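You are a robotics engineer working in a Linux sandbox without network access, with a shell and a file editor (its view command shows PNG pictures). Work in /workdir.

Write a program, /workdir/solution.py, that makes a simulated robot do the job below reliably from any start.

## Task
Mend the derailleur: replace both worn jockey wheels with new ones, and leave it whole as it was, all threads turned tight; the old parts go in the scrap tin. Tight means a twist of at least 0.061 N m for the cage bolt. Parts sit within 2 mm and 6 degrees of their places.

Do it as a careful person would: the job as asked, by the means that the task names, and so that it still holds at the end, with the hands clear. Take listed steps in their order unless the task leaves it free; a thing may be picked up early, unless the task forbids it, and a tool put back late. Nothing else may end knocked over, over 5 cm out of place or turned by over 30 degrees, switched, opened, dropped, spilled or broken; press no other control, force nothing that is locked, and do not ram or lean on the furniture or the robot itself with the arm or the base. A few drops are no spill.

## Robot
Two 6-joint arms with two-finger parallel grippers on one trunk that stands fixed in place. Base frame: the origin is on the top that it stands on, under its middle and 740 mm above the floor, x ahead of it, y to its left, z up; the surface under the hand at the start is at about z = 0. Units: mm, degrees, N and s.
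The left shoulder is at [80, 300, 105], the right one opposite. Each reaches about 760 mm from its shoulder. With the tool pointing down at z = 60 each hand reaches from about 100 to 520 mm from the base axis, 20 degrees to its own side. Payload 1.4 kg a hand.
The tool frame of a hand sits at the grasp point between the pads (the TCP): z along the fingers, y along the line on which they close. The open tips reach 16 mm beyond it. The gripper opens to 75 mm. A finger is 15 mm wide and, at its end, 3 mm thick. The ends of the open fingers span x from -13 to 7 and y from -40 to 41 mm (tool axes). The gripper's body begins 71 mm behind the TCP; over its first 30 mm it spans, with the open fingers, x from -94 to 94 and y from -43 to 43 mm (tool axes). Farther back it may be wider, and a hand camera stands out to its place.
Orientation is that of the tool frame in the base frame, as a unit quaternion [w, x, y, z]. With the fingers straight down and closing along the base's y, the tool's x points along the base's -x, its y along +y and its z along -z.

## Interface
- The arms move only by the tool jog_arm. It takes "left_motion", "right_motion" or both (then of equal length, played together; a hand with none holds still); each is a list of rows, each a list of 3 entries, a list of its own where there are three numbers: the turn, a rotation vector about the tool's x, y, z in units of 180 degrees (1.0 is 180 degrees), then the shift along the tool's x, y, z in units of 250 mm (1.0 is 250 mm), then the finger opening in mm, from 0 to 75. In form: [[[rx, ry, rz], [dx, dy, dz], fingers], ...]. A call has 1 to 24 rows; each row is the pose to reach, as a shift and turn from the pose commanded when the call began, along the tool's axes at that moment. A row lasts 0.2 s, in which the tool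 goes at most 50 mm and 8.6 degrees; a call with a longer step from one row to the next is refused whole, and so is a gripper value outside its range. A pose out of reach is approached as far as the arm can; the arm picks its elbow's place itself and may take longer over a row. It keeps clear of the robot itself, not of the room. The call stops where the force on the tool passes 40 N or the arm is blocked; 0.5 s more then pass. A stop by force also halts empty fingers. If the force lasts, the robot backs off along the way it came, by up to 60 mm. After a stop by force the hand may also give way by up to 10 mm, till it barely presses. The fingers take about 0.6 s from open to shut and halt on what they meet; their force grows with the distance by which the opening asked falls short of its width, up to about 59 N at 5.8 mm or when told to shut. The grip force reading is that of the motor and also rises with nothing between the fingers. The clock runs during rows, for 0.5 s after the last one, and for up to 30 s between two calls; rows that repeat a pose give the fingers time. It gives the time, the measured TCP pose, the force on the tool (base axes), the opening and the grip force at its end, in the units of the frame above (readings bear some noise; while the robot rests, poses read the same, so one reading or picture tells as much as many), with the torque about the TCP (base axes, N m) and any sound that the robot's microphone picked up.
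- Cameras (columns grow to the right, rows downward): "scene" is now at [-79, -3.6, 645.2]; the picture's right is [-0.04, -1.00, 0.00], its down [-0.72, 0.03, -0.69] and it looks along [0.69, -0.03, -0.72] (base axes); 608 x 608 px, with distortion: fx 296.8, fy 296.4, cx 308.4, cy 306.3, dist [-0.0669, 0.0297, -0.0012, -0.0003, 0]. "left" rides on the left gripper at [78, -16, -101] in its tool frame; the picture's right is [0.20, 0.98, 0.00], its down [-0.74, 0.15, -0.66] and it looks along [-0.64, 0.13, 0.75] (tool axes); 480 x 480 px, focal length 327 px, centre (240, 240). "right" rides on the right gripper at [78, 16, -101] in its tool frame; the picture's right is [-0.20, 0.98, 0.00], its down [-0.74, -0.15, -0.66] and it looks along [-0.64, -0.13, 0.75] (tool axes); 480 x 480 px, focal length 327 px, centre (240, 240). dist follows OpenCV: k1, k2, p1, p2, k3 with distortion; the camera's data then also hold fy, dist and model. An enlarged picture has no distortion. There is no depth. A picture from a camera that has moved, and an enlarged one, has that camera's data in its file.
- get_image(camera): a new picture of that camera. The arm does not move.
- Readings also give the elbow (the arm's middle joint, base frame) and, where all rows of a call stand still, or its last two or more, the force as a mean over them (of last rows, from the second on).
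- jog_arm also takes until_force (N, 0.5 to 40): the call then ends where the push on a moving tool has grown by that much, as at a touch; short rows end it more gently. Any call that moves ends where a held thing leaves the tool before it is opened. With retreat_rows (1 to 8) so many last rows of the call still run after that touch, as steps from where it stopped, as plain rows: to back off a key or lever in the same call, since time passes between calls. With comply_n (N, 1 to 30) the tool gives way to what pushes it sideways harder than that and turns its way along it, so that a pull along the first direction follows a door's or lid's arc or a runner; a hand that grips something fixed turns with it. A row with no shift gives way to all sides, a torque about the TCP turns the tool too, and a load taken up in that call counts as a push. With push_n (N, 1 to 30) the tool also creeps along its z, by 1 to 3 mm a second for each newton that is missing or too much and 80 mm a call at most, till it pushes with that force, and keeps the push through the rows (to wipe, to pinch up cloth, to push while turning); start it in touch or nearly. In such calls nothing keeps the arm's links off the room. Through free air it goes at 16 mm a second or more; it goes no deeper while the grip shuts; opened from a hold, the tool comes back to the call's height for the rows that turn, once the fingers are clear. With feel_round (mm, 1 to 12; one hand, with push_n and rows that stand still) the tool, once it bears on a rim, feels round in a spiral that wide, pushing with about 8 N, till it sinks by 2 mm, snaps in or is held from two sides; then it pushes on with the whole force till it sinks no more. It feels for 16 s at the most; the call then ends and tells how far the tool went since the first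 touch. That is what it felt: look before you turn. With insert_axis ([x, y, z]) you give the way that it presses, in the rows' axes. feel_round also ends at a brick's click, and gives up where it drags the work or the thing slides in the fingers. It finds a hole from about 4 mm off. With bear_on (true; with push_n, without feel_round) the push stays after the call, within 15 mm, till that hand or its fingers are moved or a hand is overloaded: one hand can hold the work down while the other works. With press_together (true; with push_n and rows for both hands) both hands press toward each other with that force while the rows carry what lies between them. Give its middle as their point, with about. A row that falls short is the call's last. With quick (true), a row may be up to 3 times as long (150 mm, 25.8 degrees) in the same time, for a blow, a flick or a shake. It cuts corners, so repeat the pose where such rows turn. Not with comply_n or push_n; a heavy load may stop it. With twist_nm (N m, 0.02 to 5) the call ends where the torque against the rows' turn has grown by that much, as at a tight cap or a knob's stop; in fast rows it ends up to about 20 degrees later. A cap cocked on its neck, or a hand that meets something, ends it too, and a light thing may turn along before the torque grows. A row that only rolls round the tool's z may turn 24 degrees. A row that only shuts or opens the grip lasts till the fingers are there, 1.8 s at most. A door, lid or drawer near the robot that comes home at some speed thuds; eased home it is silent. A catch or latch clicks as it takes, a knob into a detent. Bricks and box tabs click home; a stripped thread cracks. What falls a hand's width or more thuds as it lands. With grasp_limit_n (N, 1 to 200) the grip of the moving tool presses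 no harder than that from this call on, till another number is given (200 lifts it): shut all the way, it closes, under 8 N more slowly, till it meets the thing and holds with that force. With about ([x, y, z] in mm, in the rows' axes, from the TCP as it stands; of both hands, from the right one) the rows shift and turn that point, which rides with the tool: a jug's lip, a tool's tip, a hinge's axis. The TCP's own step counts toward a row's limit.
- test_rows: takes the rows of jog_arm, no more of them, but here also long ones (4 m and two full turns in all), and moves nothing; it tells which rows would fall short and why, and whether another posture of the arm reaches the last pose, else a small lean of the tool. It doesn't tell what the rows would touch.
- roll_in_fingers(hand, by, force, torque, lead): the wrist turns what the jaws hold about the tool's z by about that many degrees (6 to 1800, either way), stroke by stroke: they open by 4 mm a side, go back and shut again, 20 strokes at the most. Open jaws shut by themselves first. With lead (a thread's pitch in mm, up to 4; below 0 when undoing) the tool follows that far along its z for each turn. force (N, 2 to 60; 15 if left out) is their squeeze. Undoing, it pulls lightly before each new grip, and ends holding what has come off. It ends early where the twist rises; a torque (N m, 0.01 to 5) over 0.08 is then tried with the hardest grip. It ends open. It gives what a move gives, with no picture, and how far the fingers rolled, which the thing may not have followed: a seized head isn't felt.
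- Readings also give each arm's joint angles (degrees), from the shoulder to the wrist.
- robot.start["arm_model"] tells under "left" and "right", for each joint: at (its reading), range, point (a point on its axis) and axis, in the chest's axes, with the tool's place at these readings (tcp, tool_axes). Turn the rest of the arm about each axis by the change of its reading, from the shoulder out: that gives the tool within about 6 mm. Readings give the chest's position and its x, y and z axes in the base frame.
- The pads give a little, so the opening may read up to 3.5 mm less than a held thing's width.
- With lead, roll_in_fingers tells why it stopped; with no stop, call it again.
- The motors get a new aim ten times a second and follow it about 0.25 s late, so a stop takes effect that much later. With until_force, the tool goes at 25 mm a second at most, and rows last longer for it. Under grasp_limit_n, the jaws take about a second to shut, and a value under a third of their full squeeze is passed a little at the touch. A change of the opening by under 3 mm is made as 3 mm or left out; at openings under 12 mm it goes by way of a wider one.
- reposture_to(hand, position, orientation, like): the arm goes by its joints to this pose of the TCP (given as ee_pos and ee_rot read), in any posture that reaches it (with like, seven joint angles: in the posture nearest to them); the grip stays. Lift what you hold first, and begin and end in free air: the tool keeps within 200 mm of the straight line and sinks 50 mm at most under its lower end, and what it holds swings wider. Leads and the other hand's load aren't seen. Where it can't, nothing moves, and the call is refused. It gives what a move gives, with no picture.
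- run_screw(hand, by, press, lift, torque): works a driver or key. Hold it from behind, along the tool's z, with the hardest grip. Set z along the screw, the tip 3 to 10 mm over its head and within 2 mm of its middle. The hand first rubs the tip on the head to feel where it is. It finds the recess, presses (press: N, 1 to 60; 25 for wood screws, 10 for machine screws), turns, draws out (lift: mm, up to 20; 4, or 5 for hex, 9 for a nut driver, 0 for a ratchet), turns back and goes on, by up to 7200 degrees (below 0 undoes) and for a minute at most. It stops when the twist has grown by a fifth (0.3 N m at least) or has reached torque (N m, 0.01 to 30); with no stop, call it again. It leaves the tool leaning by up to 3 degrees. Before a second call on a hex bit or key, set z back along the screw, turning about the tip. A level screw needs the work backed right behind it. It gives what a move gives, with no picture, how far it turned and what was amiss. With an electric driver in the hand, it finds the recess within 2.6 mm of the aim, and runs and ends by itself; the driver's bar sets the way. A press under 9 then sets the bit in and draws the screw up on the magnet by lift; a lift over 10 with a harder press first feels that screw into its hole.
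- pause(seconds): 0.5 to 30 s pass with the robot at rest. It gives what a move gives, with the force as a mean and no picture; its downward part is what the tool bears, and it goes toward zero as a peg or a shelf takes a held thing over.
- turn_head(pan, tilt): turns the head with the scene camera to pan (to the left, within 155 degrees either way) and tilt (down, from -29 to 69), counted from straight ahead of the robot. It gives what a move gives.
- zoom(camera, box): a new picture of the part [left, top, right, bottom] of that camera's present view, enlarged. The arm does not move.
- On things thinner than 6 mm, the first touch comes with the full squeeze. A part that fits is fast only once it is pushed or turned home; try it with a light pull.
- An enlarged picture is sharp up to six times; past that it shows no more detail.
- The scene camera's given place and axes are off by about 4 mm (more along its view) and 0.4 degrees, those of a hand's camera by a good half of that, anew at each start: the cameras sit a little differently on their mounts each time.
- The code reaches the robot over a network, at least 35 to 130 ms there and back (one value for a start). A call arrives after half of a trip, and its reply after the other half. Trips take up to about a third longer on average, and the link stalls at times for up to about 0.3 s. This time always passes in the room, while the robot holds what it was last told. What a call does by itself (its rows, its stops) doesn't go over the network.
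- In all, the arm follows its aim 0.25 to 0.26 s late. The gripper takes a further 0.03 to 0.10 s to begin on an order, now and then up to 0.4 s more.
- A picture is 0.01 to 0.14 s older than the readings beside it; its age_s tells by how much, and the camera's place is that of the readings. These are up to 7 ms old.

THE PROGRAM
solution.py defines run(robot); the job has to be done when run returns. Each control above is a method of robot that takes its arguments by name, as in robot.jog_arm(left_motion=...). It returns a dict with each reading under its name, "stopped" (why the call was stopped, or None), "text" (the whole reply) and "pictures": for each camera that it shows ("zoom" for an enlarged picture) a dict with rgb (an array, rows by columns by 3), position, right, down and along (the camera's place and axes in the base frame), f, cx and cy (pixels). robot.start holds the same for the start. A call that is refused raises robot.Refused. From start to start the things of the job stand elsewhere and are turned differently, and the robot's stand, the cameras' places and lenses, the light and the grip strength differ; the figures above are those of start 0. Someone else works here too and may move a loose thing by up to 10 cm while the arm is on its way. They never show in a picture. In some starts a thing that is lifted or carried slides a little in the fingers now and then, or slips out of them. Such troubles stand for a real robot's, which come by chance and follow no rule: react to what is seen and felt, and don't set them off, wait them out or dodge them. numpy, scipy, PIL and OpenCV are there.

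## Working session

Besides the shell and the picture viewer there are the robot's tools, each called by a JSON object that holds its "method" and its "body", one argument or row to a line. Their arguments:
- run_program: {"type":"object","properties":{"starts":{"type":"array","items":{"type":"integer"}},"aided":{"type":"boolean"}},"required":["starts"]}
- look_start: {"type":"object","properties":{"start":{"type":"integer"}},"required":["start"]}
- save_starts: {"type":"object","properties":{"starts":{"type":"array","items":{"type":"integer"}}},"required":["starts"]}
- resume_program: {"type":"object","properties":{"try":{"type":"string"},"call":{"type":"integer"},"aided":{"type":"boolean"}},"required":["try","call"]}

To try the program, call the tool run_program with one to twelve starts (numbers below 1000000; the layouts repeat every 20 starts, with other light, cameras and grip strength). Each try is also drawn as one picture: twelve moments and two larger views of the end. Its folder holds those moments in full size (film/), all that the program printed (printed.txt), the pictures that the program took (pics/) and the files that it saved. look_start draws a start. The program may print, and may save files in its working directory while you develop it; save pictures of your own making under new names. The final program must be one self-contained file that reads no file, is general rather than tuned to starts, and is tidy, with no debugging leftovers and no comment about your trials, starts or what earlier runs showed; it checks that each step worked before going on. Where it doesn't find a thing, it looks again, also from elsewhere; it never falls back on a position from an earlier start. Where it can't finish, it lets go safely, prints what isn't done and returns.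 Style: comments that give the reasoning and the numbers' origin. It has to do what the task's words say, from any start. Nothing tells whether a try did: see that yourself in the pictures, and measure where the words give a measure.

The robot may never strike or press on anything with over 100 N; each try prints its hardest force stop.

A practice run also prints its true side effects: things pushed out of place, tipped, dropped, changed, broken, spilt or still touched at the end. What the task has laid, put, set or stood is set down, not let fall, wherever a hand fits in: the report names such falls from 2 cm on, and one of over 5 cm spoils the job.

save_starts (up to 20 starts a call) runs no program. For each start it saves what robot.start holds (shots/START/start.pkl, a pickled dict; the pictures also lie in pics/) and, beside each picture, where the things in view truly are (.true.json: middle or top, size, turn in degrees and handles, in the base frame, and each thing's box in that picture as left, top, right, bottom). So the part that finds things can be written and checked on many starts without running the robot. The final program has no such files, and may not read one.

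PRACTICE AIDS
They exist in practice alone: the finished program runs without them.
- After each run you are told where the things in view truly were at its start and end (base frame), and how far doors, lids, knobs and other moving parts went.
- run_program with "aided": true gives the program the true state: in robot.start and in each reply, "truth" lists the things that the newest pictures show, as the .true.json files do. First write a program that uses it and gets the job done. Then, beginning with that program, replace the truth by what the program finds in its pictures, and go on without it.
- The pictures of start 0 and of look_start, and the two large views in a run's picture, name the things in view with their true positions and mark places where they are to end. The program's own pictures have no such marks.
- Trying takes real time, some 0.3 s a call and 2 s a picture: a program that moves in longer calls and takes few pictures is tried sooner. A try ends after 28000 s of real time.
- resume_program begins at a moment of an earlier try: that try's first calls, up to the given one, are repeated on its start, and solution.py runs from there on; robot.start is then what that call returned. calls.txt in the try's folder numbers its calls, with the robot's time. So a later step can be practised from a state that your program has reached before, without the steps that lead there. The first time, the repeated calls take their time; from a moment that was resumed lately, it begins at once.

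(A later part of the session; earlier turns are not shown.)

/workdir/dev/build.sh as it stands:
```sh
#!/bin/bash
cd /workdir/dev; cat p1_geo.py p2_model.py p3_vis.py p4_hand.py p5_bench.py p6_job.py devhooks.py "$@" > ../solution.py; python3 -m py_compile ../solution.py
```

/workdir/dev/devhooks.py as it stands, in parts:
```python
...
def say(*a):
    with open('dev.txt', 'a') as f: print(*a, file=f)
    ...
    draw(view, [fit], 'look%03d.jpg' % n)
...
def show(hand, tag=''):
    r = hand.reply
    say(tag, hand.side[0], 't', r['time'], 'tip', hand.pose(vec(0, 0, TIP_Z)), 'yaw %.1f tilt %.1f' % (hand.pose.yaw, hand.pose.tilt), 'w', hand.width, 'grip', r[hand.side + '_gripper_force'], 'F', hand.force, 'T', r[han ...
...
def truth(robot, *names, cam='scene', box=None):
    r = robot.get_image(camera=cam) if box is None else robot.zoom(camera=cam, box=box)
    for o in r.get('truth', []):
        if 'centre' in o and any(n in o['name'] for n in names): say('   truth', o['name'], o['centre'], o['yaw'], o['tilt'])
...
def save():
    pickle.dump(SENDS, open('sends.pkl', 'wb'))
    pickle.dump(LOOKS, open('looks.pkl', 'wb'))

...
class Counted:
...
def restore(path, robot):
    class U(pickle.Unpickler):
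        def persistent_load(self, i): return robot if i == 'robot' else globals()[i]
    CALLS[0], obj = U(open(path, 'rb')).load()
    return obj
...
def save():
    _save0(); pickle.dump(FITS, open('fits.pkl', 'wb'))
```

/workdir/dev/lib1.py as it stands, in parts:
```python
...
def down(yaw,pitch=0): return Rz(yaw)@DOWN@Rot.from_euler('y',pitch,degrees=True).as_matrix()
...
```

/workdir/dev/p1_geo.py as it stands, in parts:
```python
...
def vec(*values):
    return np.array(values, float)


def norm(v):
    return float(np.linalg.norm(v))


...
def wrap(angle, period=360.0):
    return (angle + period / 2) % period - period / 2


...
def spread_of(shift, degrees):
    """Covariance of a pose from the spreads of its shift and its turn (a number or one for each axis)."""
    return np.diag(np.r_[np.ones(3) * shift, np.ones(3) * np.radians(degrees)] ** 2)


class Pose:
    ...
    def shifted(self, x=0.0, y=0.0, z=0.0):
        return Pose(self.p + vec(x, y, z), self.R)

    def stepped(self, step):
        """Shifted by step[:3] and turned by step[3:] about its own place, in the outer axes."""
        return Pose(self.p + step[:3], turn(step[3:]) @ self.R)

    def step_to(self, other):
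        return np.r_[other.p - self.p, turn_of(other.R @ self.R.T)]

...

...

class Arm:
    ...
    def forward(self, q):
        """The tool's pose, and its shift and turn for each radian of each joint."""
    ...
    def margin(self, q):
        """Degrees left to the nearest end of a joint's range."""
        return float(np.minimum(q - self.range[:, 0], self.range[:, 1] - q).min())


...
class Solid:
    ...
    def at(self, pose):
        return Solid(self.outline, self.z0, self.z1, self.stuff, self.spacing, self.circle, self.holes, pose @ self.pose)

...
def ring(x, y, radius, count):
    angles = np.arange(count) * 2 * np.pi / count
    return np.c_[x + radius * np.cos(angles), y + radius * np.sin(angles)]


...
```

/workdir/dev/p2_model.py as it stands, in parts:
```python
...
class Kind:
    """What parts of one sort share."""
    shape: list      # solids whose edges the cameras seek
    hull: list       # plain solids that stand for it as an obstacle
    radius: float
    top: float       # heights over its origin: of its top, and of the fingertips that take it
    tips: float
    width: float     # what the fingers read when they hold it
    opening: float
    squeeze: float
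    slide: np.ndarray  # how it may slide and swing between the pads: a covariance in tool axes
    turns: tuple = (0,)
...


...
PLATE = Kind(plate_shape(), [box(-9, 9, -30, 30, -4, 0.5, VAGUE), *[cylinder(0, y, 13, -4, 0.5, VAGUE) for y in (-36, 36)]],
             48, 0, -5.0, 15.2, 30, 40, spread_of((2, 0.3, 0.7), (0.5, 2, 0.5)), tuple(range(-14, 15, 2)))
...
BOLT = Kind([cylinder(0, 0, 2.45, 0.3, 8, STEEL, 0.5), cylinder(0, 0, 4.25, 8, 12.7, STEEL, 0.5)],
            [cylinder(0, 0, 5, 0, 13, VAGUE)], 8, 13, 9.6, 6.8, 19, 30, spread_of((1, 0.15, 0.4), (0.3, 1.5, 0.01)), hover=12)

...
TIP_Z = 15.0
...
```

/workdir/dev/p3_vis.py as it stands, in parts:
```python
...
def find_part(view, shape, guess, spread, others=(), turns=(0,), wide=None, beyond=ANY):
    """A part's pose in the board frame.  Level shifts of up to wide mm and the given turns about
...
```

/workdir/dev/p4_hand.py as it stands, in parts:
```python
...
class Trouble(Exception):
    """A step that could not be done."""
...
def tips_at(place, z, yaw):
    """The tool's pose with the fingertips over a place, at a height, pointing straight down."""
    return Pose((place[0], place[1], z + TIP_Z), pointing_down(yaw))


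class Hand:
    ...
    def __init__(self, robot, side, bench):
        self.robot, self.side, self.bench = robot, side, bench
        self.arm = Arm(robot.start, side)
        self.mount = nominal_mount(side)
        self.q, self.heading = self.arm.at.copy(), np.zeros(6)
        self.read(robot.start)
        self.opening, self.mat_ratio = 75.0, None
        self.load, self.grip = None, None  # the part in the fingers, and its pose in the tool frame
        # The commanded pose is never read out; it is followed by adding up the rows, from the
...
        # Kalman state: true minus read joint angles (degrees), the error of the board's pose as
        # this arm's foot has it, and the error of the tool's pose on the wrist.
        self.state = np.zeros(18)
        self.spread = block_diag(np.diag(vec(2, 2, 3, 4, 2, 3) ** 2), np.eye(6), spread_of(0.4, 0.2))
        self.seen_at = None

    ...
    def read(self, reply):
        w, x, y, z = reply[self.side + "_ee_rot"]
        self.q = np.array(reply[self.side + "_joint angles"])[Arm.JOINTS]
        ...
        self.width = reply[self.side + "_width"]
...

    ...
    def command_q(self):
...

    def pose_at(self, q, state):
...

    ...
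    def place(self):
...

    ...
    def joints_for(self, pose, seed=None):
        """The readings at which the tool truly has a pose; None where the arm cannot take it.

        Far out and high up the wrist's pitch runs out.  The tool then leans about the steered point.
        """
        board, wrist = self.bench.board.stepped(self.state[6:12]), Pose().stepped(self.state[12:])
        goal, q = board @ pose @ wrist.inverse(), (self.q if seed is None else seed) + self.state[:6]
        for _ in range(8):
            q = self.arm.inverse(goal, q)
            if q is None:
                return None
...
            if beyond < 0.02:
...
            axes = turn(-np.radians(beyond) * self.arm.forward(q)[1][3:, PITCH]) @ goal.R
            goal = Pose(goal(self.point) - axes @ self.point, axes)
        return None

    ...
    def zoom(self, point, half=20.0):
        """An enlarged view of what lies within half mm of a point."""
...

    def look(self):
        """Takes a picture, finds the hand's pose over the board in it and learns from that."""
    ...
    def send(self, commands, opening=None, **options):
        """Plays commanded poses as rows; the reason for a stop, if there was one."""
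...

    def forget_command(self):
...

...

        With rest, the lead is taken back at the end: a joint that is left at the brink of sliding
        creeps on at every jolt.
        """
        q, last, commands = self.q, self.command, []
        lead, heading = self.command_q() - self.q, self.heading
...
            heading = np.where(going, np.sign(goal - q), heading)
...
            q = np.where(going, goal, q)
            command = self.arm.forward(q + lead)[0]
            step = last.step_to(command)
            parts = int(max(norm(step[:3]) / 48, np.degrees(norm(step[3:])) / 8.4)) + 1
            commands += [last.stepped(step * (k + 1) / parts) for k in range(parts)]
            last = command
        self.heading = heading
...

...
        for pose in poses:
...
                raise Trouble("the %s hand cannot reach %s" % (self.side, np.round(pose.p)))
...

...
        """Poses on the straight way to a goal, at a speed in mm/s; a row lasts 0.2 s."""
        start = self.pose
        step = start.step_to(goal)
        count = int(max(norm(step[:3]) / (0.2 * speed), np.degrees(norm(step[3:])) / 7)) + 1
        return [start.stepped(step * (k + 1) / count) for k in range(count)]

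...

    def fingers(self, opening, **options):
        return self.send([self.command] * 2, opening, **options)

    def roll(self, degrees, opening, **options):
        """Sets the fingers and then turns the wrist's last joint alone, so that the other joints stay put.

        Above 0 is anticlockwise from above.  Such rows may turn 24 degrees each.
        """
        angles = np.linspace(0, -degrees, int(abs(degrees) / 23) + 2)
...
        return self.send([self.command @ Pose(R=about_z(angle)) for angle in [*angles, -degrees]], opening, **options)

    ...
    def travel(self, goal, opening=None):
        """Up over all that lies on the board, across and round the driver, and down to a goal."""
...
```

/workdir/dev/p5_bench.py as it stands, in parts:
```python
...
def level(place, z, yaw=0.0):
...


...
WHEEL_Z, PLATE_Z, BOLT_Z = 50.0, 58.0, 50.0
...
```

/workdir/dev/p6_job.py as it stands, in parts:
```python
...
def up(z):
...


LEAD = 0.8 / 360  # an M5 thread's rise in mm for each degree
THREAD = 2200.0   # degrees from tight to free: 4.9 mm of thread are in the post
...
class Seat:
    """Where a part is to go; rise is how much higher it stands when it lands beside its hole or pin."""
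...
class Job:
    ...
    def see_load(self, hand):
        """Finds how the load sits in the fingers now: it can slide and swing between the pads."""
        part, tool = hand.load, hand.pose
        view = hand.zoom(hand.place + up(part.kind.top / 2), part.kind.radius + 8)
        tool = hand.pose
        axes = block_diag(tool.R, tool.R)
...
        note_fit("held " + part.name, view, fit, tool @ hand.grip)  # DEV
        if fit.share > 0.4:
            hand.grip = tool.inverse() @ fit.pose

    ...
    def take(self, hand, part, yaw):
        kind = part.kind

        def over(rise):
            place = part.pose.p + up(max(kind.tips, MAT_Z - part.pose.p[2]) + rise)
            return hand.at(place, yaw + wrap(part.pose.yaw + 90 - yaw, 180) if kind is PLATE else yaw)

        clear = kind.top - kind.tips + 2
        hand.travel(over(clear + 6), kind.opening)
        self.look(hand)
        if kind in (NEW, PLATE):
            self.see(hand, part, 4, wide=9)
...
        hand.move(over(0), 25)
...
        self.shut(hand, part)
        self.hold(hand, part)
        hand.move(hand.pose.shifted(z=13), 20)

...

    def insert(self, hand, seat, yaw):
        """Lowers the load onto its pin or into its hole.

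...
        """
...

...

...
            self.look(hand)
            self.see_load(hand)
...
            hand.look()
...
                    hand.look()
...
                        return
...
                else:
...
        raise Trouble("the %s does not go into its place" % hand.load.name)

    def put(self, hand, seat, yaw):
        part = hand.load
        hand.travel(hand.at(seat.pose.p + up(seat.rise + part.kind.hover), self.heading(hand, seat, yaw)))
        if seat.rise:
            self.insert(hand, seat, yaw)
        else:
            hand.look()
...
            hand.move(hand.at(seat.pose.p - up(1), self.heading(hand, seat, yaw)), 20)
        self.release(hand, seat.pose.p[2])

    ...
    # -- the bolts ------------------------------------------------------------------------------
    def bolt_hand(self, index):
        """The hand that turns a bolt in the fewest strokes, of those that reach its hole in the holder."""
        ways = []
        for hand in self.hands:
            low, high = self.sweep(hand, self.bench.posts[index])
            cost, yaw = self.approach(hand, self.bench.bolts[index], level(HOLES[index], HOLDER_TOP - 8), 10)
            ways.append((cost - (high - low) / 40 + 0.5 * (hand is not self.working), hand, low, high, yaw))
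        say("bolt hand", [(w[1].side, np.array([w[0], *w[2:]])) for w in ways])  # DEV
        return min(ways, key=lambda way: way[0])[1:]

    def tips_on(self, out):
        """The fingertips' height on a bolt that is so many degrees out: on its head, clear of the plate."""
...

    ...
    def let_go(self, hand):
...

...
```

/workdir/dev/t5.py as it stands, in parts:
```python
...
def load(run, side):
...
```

{"method": "resume_program", "body": {
  "try": "023_start0",
  "call": 576,
  "aided": true
}}

```text
start 0: the program ran to its end; ended at 1575 s after 243 calls; force stops 0; side effects: mech bolt is still touched; picture: runs/024_start0/film.png
truly, at the start (base frame, mm): red jockey wheel middle [265.0, 90.0, 25.0], turned -90.0 degrees; red jockey wheel middle [265.0, 175.0, 25.0], turned -90.0 degrees; silver cage plate middle [295.0, -55.0, 56.0], turned -90.0 degrees; worn jockey wheel middle [295.0, -19.0, 50.0], turned -90.0 degrees; worn jockey wheel middle [295.0, -91.0, 50.0], turned -90.0 degrees; scrap tin top [380.0, -270.0, 13.0], turned -90.0 degrees; scrap tin middle [380.0, -270.0, 22.0], turned -90.0 degrees; yellow hex driver middle [420.0, -165.0, 71.0], turned -90.0 degrees; derailleur job board middle [335.0, -55.0, 25.0], turned -90.0 degrees; long-cage derailleur middle [349.0, -30.0, 32.0], turned -90.0 degrees; derailleur leaflet middle [594.0, -30.0, 133.0], turned -91.0 degrees
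truly, at the end (base frame, mm): red jockey wheel middle [294.0, -90.0, 50.0], turned -128.0 degrees; red jockey wheel middle [295.0, -19.0, 50.0], turned -135.0 degrees; silver cage plate middle [275.0, -121.0, 53.0], turned 58.0 degrees; cage bolt middle [239.0, -156.0, 26.0], turned -169.0 degrees; cage bolt middle [294.0, -90.0, 58.0], turned -67.0 degrees; worn jockey wheel middle [411.0, -268.0, 17.0], turned -137.0 degrees; worn jockey wheel middle [358.0, -269.0, 17.0], turned -178.0 degrees; scrap tin top [380.0, -270.0, 13.0], turned -90.0 degrees; derailleur job board middle [335.0, -55.0, 25.0], turned -90.0 degrees; long-cage derailleur middle [348.0, -31.0, 32.0], turned -91.0 degrees; yellow hex driver middle [420.0, -165.0, 71.0], turned -90.0 degrees; scrap tin middle [380.0, -270.0, 22.0], turned -90.0 degrees; derailleur leaflet middle [594.0, -30.0, 133.0], turned -91.0 degrees
```

```bash
cd /workdir; cat runs/024*/dev.txt | cut -c1-420; tail -5 runs/024*/printed.txt
```

```text
bolt hand [('right', array([ -3.86, -47.72, 132.28,  33.31])), ('left', array([  90.38, -166.02, -136.02,  -91.37]))]
holds right cage bolt [-0.54  0.   24.74] r t 1100.0 tip [ -95.32 -128.67   28.74] yaw 33.5 tilt 0.1 w 6.2 grip 47.4 F [-1.3  0.2  1. ] T [-0.01, -0.01, 0.01]  
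  fit 0 held right cage bolt 20 0.8 [-39.82 -38.85  67.14] yaw -0.8 tilt 1.4 moved [0.06 0.1  0.13] [ 0.7   0.68 -0.  ]
bolt A aim [-1.3  -0.09] 8s (-1.5 1.1 s-1.5 F1) (-0.2 0.2 s2.8 F4) home (-0.4 1.3 s2.4 F2) (-0.1 0.5 s2.2 F2) sag [ 0.01  0.2  -0.38 -0.01  0.15 -0.03]
  fit 1 held right cage bolt 24 0.86 [-40.42 -37.37  65.36] yaw -0.5 tilt 0.7 moved [ 0.14 -0.57 -0.37] [ 0.   -0.03  0.  ]
bolt B aim [ 1.24 -0.4 ] 21s (1.0 -1.1 s-1.7 F-0) (1.7 -0.5 s-0.9 F-0) (2.5 -0.6 s0.1 F10) the right tool went since the first touch: [0.7, -0.1, 0.0] home (1.8 0.5 s0.1 F11) (1.9 0.5 s-0.4 F11) sag [-0.04  0.2  -0.5   0.08  0.27  0.  ]
  fit 2 held right cage bolt 23 0.85 [-37.52 -36.44  58.64] yaw -0.2 tilt 3.0 moved [-0.04  0.11 -0.07] [ 1.74  1.59 -0.01]
bolt A aim [0.8  1.02] 21s (1.7 0.9 s-0.7 F4) (0.9 1.2 s-0.5 F9) (1.1 1.8 s-0.4 F6) (1.6 1.2 s-0.4 F6) (1.5 1.3 s-0.3 F5) (2.0 0.8 s-0.5 F6) (0.9 1.5 s-0.4 F6) home (0.4 1.6 s-0.7 F8) (1.6 0.5 s-0.8 F8) sag [ 0.54 -0.46 -1.65  1.85  0.73  1.03]
  fit 3 held right cage bolt 24 0.89 [-40.61 -36.45  59.86] yaw -0.5 tilt 0.5 moved [0.05 0.02 0.05] [ 0.03 -0.03  0.  ]
bolt B aim [ 1.23 -0.42] 26s (2.0 2.6 s-0.9 F3) (1.7 2.4 s-0.8 F4) (3.3 1.2 s0.0 F9) the right tool went since the first touch: [0.5, 0.2, 0.0] home (3.4 1.3 s0.2 F11) (3.3 1.4 s-0.6 F11) sag [ 0.54 -0.46 -1.84  2.17  0.78  1.03]
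  fit 4 held right cage bolt 22 0.88 [-36.38 -35.41  59.02] yaw -0.7 tilt 1.3 moved [0.01 0.11 0.05] [0.58 0.5  0.  ]
bolt A aim [-0.49  1.2 ] 18s (0.4 1.6 s-0.9 F1) (-0.1 2.3 s-0.8 F8) (0.6 2.0 s-0.5 F5) (0.6 1.9 s-0.4 F3) (0.4 2.4 s-0.5 F5) (-0.6 0.9 s2.2 F4) home (-0.9 1.0 s1.8 F7) (0.6 -0.7 s1.9 F7) sag [ 1.42 -1.11 -2.89  4.16  1.5   1.46]
  fit 5 held right cage bolt 24 0.89 [-39.75 -36.17  58.53] yaw -0.6 tilt 1.0 moved [-0.42  0.1  -0.37] [0.54 0.37 0.  ]
bolt B aim [-1.15  0.6 ] 26s (0.1 0.7 s0.9 F2) (-0.1 -0.8 s2.7 F2) (1.3 -1.2 s3.8 F9) the right tool went since the first touch: [0.1, 0.0, -0.3] home (0.3 -0.0 s4.0 F9) (-0.3 -0.0 s3.1 F9) sag [ 1.49 -1.11 -3.33  4.6   1.54  1.35]
  fit 6 held right cage bolt 24 0.92 [-40.01 -37.36  55.36] yaw -0.5 tilt 1.6 moved [-0.11  0.14 -0.06] [ 0.39  0.32 -0.  ]
bolt A aim [ 0.61 -1.15] 9s (-0.4 -0.2 s1.6 F-0) (-1.3 0.5 s2.5 F3) home (-0.1 -0.6 s2.8 F2) (0.0 -0.7 s2.4 F2) sag [ 2.29 -1.63 -5.12  6.76  3.54  1.84]
  fit 7 held right cage bolt 23 0.88 [-39.49 -36.3   58.57] yaw -0.3 tilt 0.6 moved [-0.04  0.05 -0.01] [-0.01 -0.02  0.  ]
bolt B aim [-1.09  0.7 ] 25s (0.0 0.9 s0.2 F-2) (0.4 0.5 s1.2 F1) (1.5 -1.0 s3.8 F10) the right tool went since the first touch: [0.2, 0.0, -0.2] home (0.2 0.4 s3.8 F9) (-0.3 -0.1 s3.1 F9) sag [ 2.35 -1.63 -5.56  7.19  3.63  2.04]
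  fit 8 held right cage bolt 23 0.88 [-39.79 -37.51  55.48] yaw -0.7 tilt 1.5 moved [ 0.02 -0.06 -0.07] [-0.13 -0.14  0.  ]
bolt A aim [-1.24 -0.4 ] 9s (-0.7 -0.1 s2.8 F2) (-1.6 1.0 s2.9 F6) home (-1.0 0.4 s2.6 F4) (-0.1 -0.4 s2.7 F4) sag [ 2.35 -2.45 -7.27  9.45  4.05  2.69]
  fit 9 held right cage bolt 22 0.88 [-39.52 -36.05  58.41] yaw -1.1 tilt 1.7 moved [0.02 0.02 0.04] [-0.1  -0.07 -0.  ]
bolt B aim [1.28 0.22] 25s (0.7 1.0 s0.2 F-0) (0.5 -0.1 s2.8 F-0) (1.4 -0.3 s4.0 F9) the right tool went since the first touch: [0.2, 0.0, -0.2] home (0.5 1.2 s3.9 F9) (0.8 -0.7 s3.3 F9) sag [ 3.33 -2.5  -7.54  9.71  4.92  2.7 ]
   truth silver cage plate [296.0, -56.0, 56.0] -89.0 0
   truth cage bolt [240.0, -156.0, 26.0] -169.0 0
   truth cage bolt [296.0, -92.0, 62.0] -78.0 0
   truth derailleur job board [336.0, -55.0, 25.0] -90.0 0
   truth long-cage derailleur [349.0, -31.0, 32.0] -89.0 0
   truth derailleur leaflet [594.0, -30.0, 133.0] -91.0 0
stroke 2020 from [-38.66 -37.36  65.12] lag 3.60 r t 1351.5 tip [-39.92 -35.19  65.16] yaw -47.0 tilt 3.4 w 6.2 grip 48.1 F [0.5 0.4 9.8] T [-0.17, 0.15, 0.09]  
  look 22 right t 1354.3 fit 238 0.9 tip [-23.17 -18.05  60.41] surprise [1.22 1.18 0.06] yaw 131.5 tilt 5.1 chi 24
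stroke 1840 from [-26.76 -24.81  59.81] lag 3.12 r t 1364.9 tip [-47.16 -46.18  59.16] yaw -48.1 tilt 2.6 w 0.0 grip 45.1 F [1.9 1.4 2.8] T [-0.05, 0.02, 0.06]  
stroke 1660 from [-38.28 -53.74  61.42] lag 3.60 r t 1378.2 tip [-50.15 -50.    57.89] yaw -48.2 tilt 3.6 w 0.0 grip 25.9 F [3.3 2.2 0.9] T [-0.03, -0.01, 0.02]  
   truth silver cage plate [300.0, -56.0, 57.0] -97.0 3
   truth cage bolt [240.0, -156.0, 26.0] -169.0 0
   truth cage bolt [295.0, -92.0, 61.0] 29.0 0
stroke 1480 from [-40.3  -54.08  62.83] lag 3.38 r t 1391.8 tip [-52.98 -47.71  58.47] yaw -47.8 tilt 3.4 w 0.0 grip 28.6 F [3.9 3.9 2.3] T [-0.04, 0.02, 0.03]  
stroke 1300 from [-38.98 -52.95  62.5 ] lag 3.40 r t 1405.3 tip [-54.42 -46.4   57.92] yaw -47.3 tilt 3.4 w 0.0 grip 24.6 F [1.8 0.9 0.9] T [-0.02, -0.02, 0.01]  
stroke 1120 from [-38.85 -54.03  61.3 ] lag 3.41 r t 1418.5 tip [-54.38 -44.87  56.67] yaw -47.4 tilt 3.6 w 0.0 grip 26.6 F [2.9 3.3 1.2] T [-0.01, 0.05, 0.03]  
stroke 940 from [-38.41 -50.72  62.83] lag 3.34 r t 1431.8 tip [-54.73 -45.01  57.83] yaw -47.1 tilt 3.5 w 0.0 grip 22.2 F [2.1 2.3 0.6] T [-0.06, 0.01, 0.05]  
stroke 760 from [-39.16 -50.94  62.46] lag 3.10 r t 1445.0 tip [-55.1  -43.97  56.58] yaw -47.4 tilt 3.8 w 0.0 grip 24.7 F [ 1.7  2.3 -0.6] T [0.04, 0.07, -0.01]  
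stroke 580 from [-56.12 -51.16  59.  ] lag 2.96 r t 1458.3 tip [-55.54 -37.68  59.01] yaw -46.9 tilt 3.1 w 0.0 grip 34.1 F [2.8 2.3 0.3] T [-0.01, 0.02, 0.01]  
stroke 400 from [-56.98 -50.84  56.71] lag 3.24 r t 1471.5 tip [-54.2  -36.83  59.45] yaw -46.6 tilt 2.9 w 0.0 grip 37.6 F [1.8 2.3 1.1] T [0.0, 0.07, 0.0]  
stroke 220 from [-38.3  -49.56  62.67] lag 3.25 r t 1485.1 tip [-52.91 -38.66  59.39] yaw -46.9 tilt 2.5 w 0.0 grip 29.1 F [2.7 1.8 1.2] T [0.0, 0.01, 0.02]  
   truth silver cage plate [261.0, -79.0, 49.0] -18.0 16
   truth cage bolt [240.0, -155.0, 26.0] -169.0 0
   truth cage bolt [294.0, -90.0, 61.0] -100.0 0
stroke 40 from [-44.98 -38.04  58.84] lag 3.07 r t 1498.8 tip [-41.79 -34.55  58.84] yaw -47.0 tilt 0.5 w 7.0 grip 47.3 F [5.2 3.4 1.8] T [-0.17, 0.07, 0.05]  
stroke -140 from [-45.82 -37.34  58.63] lag 2.99 r t 1512.3 tip [-40.09 -36.44  58.52] yaw -47.2 tilt 0.4 w 7.0 grip 47.7 F [4.8 1.1 0.9] T [-0.09, 0.1, 0.08]  
stroke -320 from [-45.44 -38.38  59.28] lag 3.05 r t 1525.7 tip [-40.54 -36.29  58.86] yaw -47.1 tilt 0.1 w 7.0 grip 47.2 F [3.  1.2 2.3] T [-0.12, -0.07, 0.05]  
stroke -500 from [-45.18 -38.59  58.26] lag 3.08 r t 1539.4 tip [-40.68 -35.23  58.59] yaw -47.1 tilt 0.3 w 6.6 grip 50.3 F [3.9 1.8 1.2] T [-0.07, 0.08, 0.08]  
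stroke -680 from [-45.62 -38.02  59.03] lag 3.59 r t 1557.2 tip [-37.73 -34.68  59.04] yaw -47.0 tilt 1.2 w 13.7 grip 28.8 F [2.9 1.8 1.1] T [0.0, -0.08, 0.06]  
stroke -860 from [-43.31 -36.98  59.22] lag 2.95 r t 1570.7 tip [-40.41 -36.04  59.03] yaw -47.5 tilt 0.2 w 7.0 grip 49.6 F [2.3 0.7 0.3] T [-0.13, 0.04, 0.02]  
   truth silver cage plate [272.0, -119.0, 56.0] 53.0 1
   truth cage bolt [239.0, -156.0, 26.0] -169.0 0
   truth cage bolt [294.0, -90.0, 58.0] -67.0 0
   truth derailleur job board [335.0, -55.0, 25.0] -90.0 0
   truth long-cage derailleur [348.0, -30.0, 32.0] -91.0 0
   truth derailleur leaflet [594.0, -30.0, 133.0] -91.0 0
```

```bash
cd /workdir/dev; python3 - <<'EOF'
s=open('p1_geo.py').read()
s=s.replace("PITCH = 3  # the wrist's pitch among the six joints","SHOULDER, PITCH, SWING, ROLL = 1, 3, 4, 5  # among the six joints; the last three are the wrist's")
open('p1_geo.py','w').write(s)
s=open('p4_hand.py').read()
s=s.replace('''        # The commanded pose is never read out; it is followed by adding up the rows, from the
        # first reading on.  sag is command minus reading, in degrees, with no friction acting.
        self.command, self.sag, self.trail = self.reading, np.zeros(6), self.TRAIL
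        self.doubt = np.full(6, 0.15 ** 2)  # the sag's variance
''','''        # The commanded pose is never read out; it is followed by adding up the rows, from the
        # first reading on.  doubt is its variance in each joint.
        self.command, self.doubt, self.trail = self.reading, np.full(6, 0.15 ** 2), self.TRAIL
''')
s=s.replace('''            command = q - self.state[:6] + np.maximum(self.sag + self.TRAIL, 0.0)
            beyond = command[PITCH] - (self.arm.range[PITCH, 1] - 1.0)
            if beyond < 0.02:
                return q - self.state[:6] if self.arm.margin(q - self.state[:6] + self.sag) > 0.7 else None
''','''            beyond = q[PITCH] - self.state[PITCH] - (self.arm.range[PITCH, 1] - 1.3)  # room for lead and nudges
            if beyond < 0.02:
                return q - self.state[:6] if self.arm.margin(q - self.state[:6]) > 0.7 else None
''')
a=s.index('    def forget_command'); b=s.index('    def fingers(self')
s=s[:a]+'''    def forget_command(self):
        """After a stop the command lies somewhere near where the arm rests."""
        self.command, self.doubt = self.reading, np.full(6, 1.0)

    def drive(self, goals, opening=None, urge=0.0, rest=True):
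        """Takes the joints through goals, one to a row, each joint led by its friction.

        With rest, the lead is taken back at the end: a joint that is left at the brink of sliding
        creeps on at every jolt.
        """
        q, last, commands = self.q, self.command, []
        lead, heading = self.command_q() - self.q, self.heading
        for goal in goals:
            going = np.abs(goal - q) > 0.03  # a joint with next to nothing to do keeps its command
            heading = np.where(going, np.sign(goal - q), heading)
            lead = np.where(going, (self.trail + urge) * heading, lead)
            q = np.where(going, goal, q)
            command = self.arm.forward(q + lead)[0]
            step = last.step_to(command)
            parts = int(max(norm(step[:3]) / 48, np.degrees(norm(step[3:])) / 8.4)) + 1
            commands += [last.stepped(step * (k + 1) / parts) for k in range(parts)]
            last = command
        self.heading = heading
        return self.send(commands + ([last, last, self.arm.forward(q)[0]] if rest else [last]), opening)

    def follow(self, poses, opening=None, rest=True):
        """Takes the tool through true poses, one to a row."""
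        goals = [self.q]
        for pose in poses:
            goals.append(self.joints_for(pose, goals[-1]))
            if goals[-1] is None:
                raise Trouble("the %s hand cannot reach %s" % (self.side, np.round(pose.p)))
        return self.drive(goals[1:], opening, rest=rest)

    def line(self, goal, speed=150.0):
        """Poses on the straight way to a goal, at a speed in mm/s; a row lasts 0.2 s."""
        start = self.pose
        step = start.step_to(goal)
        count = int(max(norm(step[:3]) / (0.2 * speed), np.degrees(norm(step[3:])) / 7)) + 1
        return [start.stepped(step * (k + 1) / count) for k in range(count)]

    def glide(self, poses, opening=None):
        """A move through free air; how far the joints fall short tells of their command and friction."""
        before, start = self.q, ([self.pose] + poses)[-2]
        step = start.step_to(poses[-1])
        if norm(step[:3]) > 3:  # the soft arm overshoots unless it is eased to its stop
            poses = poses[:-1] + [start.stepped(step * share) for share in (0.6, 0.9, 1.0)]
        stopped = self.follow(poses, opening)
        if not stopped:
            scatter = self.doubt + 0.2 ** 2  # a joint that slides lands some 0.2 degrees at random
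            slid = np.abs(self.q - before) > 0.5
            short = slid * np.clip(self.joints_for(poses[-1]) - self.q, -3 * scatter ** 0.5, 3 * scatter ** 0.5)
            gain = slid * self.doubt / scatter
            self.command = self.arm.forward(self.command_q() - gain * short)[0]
            self.doubt = (1 - gain) * self.doubt + 0.02 ** 2
            self.trail = np.clip(self.trail + 0.1 * (1 - gain) * short * self.heading, 0.5 * self.TRAIL, 2.5 * self.TRAIL)
        return stopped

    def move(self, goal, speed=150.0, opening=None):
        return self.glide(self.line(goal, speed), opening)

    def levers(self):
        """How far the steered point goes for a degree of each joint."""
        return np.array([self.pose_at(self.q + 0.01 * unit, self.state)(self.point) - self.place for unit in np.eye(6)]).T / 0.01

    def settle(self, goal, across, heights, turned=3.0, tries=8):
        """Nudges the hand till the steered point stands within heights over its goal, and within across
        of the line on which dip would take it there; turned is the heading's tolerance.

        Joints stick and jump, so each way is left to one joint: the height to the shoulder, and the two
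        level ways to the wrist, whose levers are the shortest.  A joint that stuck is urged on harder.
        """
        urge = np.zeros(6)
        for _ in range(tries):
            levers, miss, change = self.levers(), goal(self.point) - self.place, np.zeros(6)
            change[[SHOULDER, PITCH, SWING]] = np.linalg.solve(levers[:, [SHOULDER, PITCH, SWING]], miss)
            change[SHOULDER] += np.mean(heights) / levers[2, SHOULDER]
            change[ROLL] = wrap(goal.yaw - self.pose.yaw) * np.sign(self.arm.axes[ROLL, 2])
            off = np.abs(change) * np.linalg.norm(levers, axis=0)
            aside = norm(off[[PITCH, SWING]]) > across
            change *= [0, not heights[0] < -miss[2] < heights[1], 0, aside and off[PITCH] > across / 2,
                       aside and off[SWING] > across / 2, abs(change[ROLL]) > turned]
            note_settle(self, miss, change, urge)  # DEV
            if not change.any():
                return True
            before, whole = self.q, self.joints_for(goal.shifted(z=np.mean(heights)))
            if whole is None or np.abs(whole - before - change)[:ROLL].max() > 1.2 or self.arm.margin(before + change) < 0.6:
                self.move(goal.shifted(z=np.mean(heights)), 30)
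            else:
                self.drive([before + change], urge=urge)
            urge = np.where(np.abs(self.q - before) < 0.4 * np.abs(change), urge + 0.08, 0.0)
        return False

    def dip(self, z, rest=False):
        """Takes the steered point to a height by the shoulder alone, at 10 mm/s.  The fingertips are
        about level with the shoulder, so they go nearly straight up and down."""
        change = np.eye(6)[SHOULDER] * (z - self.place[2]) / self.levers()[2, SHOULDER]
        count = int(abs(z - self.place[2]) / 2) + 1
        return self.drive([self.q + change * (k + 1) / count for k in range(count)], rest=rest)

'''+s[b:]
s=s.replace("self.heading[5] = np.sign(degrees * self.arm.axes[5, 2])","self.heading[ROLL] = np.sign(degrees * self.arm.axes[ROLL, 2])")
open('p4_hand.py','w').write(s)

s=open('devhooks.py').read()
s=s.replace('''def note_settle(hand, goal):
    if VERBOSE > 1: say('    settle', hand.place - goal(hand.point), 'qerr', hand.joints_for(goal) - hand.q, 'sag', hand.sag)''','''def note_settle(hand, miss, change, urge):
    if VERBOSE > 1: say('    settle', -miss, 'change', change, 'urge', urge.max())''')
open('devhooks.py','w').write(s)

s=open('p6_job.py').read()
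s=s.replace('''        hand.settle(over(clear), 1.0, 2.0, 4)
        hand.move(over(0), 25)
        hand.settle(over(0), 1.3, 0.8, 4)
''','''        hand.move(over(clear), 30)
        hand.settle(over(clear), 1.2, (-2, 2))
        hand.move(over(0), 25)
        hand.settle(over(0), 1.0, (-0.9, 0.9), 1.5)
''')
a=s.index("    def insert(self"); b=s.index("    def put(self")
s=s[:a]+'''    def insert(self, hand, seat, yaw):
        """Lowers the load onto its pin or into its hole.

        Sight and arm are good to some 0.6 mm, about the play that there is, and the wrist is too soft to
        rub the load along the rim.  So it is set down lightly, and lifted to a spot nearby till it sinks.
        """
        rim, enough = seat.pose.p + up(seat.rise), min(2.0, 0.6 * seat.rise)

        def over(aim, rise=0.0):
            return hand.at(rim + np.r_[aim, rise], self.heading(hand, seat, yaw))

        for radius, count in ((0, 2), (0.7, 5), (0, 1), (1.3, 8), (0.7, 5), (2.0, 12)):
            hand.move(over((0, 0), hand.load.kind.hover), 30)
            self.look(hand)
            self.see_load(hand)
            hand.move(over((0, 0), 2.5), 25)
            hand.settle(over((0, 0)), 0.7, (1, 4), 0.6)
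            hand.look()
            for aim in ring(0, 0, radius, count):
                hand.settle(over(aim), 0.35, (1, 4), 0.4 if hand.load.kind is PLATE else 3)
                hand.dip(rim[2] - enough - 2)
                say("   hop", hand.load.name, aim, hand.place - rim, "F %.0f t %.0f" % (hand.force[2], hand.reply["time"]))  # DEV
                if rim[2] - hand.place[2] > enough:
                    hand.follow(hand.line(over(hand.place[:2] - rim[:2], -seat.rise - 1.5), 12))
                    hand.look()
                    say("  home", hand.load.name, hand.place - seat.pose.p)  # DEV
                    if hand.place[2] - seat.pose.p[2] < min(3.0, 0.45 * seat.rise):
                        return
                    hand.move(over(aim, 2.5), 15)
                else:
                    hand.dip(rim[2] + 2.5, rest=True)
        raise Trouble("the %s does not go into its place" % hand.load.name)

'''+s[b:]
s=s.replace("up(seat.rise + (14 if part.kind is BOLT else 6))","up(seat.rise + part.kind.hover)")
s=s.replace("hand.settle(hand.at(seat.pose.p + up(4), self.heading(hand, seat, yaw)), 1.5, 2, 3)","hand.settle(hand.at(seat.pose.p + up(4), self.heading(hand, seat, yaw)), 1.5, (-2, 2))")
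s=s.replace('''        fit = find_part(view, part.kind.shape, tool @ hand.grip, axes @ part.kind.slide @ axes.T)
''','''        fit = max((find_part(view, part.kind.shape, tool @ hand.grip, axes @ part.kind.slide @ axes.T, wide=wide)
                   for wide in (None, 2.5)), key=lambda fit: fit.agreeing)
''')
a=s.index("    def arc(self"); b=s.index("    def bolt_hand")
s=s[:a]+s[b:]
open('p6_job.py','w').write(s)
s=open('p2_model.py').read()
s=s.replace("    turns: tuple = (0,)\n","    turns: tuple = (0,)\n    hover: float = 6.0  # how high over its place it is held to be looked at\n")
s=s.replace("spread_of((1, 0.15, 0.4), (0.3, 1.5, 0.01)))","spread_of((1, 0.15, 0.4), (0.3, 1.5, 0.01)), hover=12)")
open('p2_model.py','w').write(s)
EOF
cat > e17.py <<'EOF'
def strokes(job, hand, index, yaws, n, out, first=False, **opt):
    bolt = job.bench.bolts[index]; sweep = yaws[1] - yaws[0]
    for k in range(n):
        if not (first and k == 0):
            back = yaws[0] - (yaws[1] + wrap(hand.pose.yaw - yaws[1]))
            hand.roll(back if abs(wrap(hand.pose.yaw - yaws[0])) > 20 else 0, BOLT.opening)
            if k < 2: job.look(hand)
            hand.settle(tips_at(job.bench.posts[index], job.tips_on(out), yaws[0]), 1.5, (-.9, .9), 8)
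        p0 = hand.pose(vec(0, 0, TIP_Z))
        hand.roll(sweep, 0, **opt); out += sweep
        show(hand, 'stroke %d from %s lag %.2f' % (out, p0, (hand.command_q() - hand.q)[5]))
    return out
def run(robot):
    global VERBOSE
    robot = Counted(robot); VERBOSE = 2
    try:
        job = restore('/workdir/runs/023_start0/ck_plated.pkl', robot); B = job.bench
        for h in B.hands: h.doubt = np.full(6, .1 ** 2); h.command = h.arm.forward(h.command_q() - h.sag)[0]
        hand, low, high, yaw = job.bolt_hand(0); bolt = B.bolts[0]; say(hand.levers())
        job.take(hand, bolt, yaw)
        seat = Seat(level(B.posts[0], BOLT_Z + LEAD * THREAD), 3.1)
        hand.travel(hand.at(seat.pose.p + up(15), high))
        for k in range(4):
            job.insert(hand, seat, high)
        VERBOSE = 0
        truth(robot, 'bolt', 'plate', 'cage derail', cam=hand.side)
        hand.load = None
        out = strokes(job, hand, 0, (high, low), 3, THREAD, True); truth(robot, 'bolt', 'plate', cam=hand.side)
        out = strokes(job, hand, 0, (high, low), 8, out); truth(robot, 'bolt', 'plate', cam=hand.side)
        out = strokes(job, hand, 0, (high, low), 6, out); truth(robot, 'bolt', 'plate', 'cage derail', cam=hand.side)
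        job.let_go(hand); hand.zoom(vec(*B.posts[0], 60), 15)
    finally: save()
EOF
./build.sh e17.py
```

```text
(no output)
```

{"method": "resume_program", "body": {
  "try": "023_start0",
  "call": 576,
  "aided": true
}}

```text
start 0: the program ran to its end; ended at 1339 s after 159 calls; force stops 0; side effects: none; picture: runs/025_start0/film.png
truly, at the start (base frame, mm): red jockey wheel middle [265.0, 90.0, 25.0], turned -90.0 degrees; red jockey wheel middle [265.0, 175.0, 25.0], turned -90.0 degrees; silver cage plate middle [295.0, -55.0, 56.0], turned -90.0 degrees; worn jockey wheel middle [295.0, -19.0, 50.0], turned -90.0 degrees; worn jockey wheel middle [295.0, -91.0, 50.0], turned -90.0 degrees; scrap tin top [380.0, -270.0, 13.0], turned -90.0 degrees; scrap tin middle [380.0, -270.0, 22.0], turned -90.0 degrees; yellow hex driver middle [420.0, -165.0, 71.0], turned -90.0 degrees; derailleur job board middle [335.0, -55.0, 25.0], turned -90.0 degrees; long-cage derailleur middle [349.0, -30.0, 32.0], turned -90.0 degrees; derailleur leaflet middle [594.0, -30.0, 133.0], turned -91.0 degrees
truly, at the end (base frame, mm): red jockey wheel middle [294.0, -90.0, 50.0], turned -76.0 degrees; red jockey wheel middle [295.0, -18.0, 50.0], turned -131.0 degrees; silver cage plate middle [295.0, -54.0, 56.0], turned -91.0 degrees; cage bolt middle [239.0, -156.0, 26.0], turned -169.0 degrees; cage bolt middle [294.0, -90.0, 57.0], turned -131.0 degrees; worn jockey wheel middle [411.0, -268.0, 17.0], turned -137.0 degrees; worn jockey wheel middle [358.0, -269.0, 17.0], turned -178.0 degrees; scrap tin top [380.0, -270.0, 13.0], turned -90.0 degrees; derailleur job board middle [335.0, -55.0, 25.0], turned -90.0 degrees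; long-cage derailleur middle [349.0, -30.0, 32.0], turned -91.0 degrees; yellow hex driver middle [420.0, -165.0, 71.0], turned -90.0 degrees; scrap tin middle [380.0, -270.0, 22.0], turned -90.0 degrees; derailleur leaflet middle [594.0, -30.0, 133.0], turned -91.0 degrees
```

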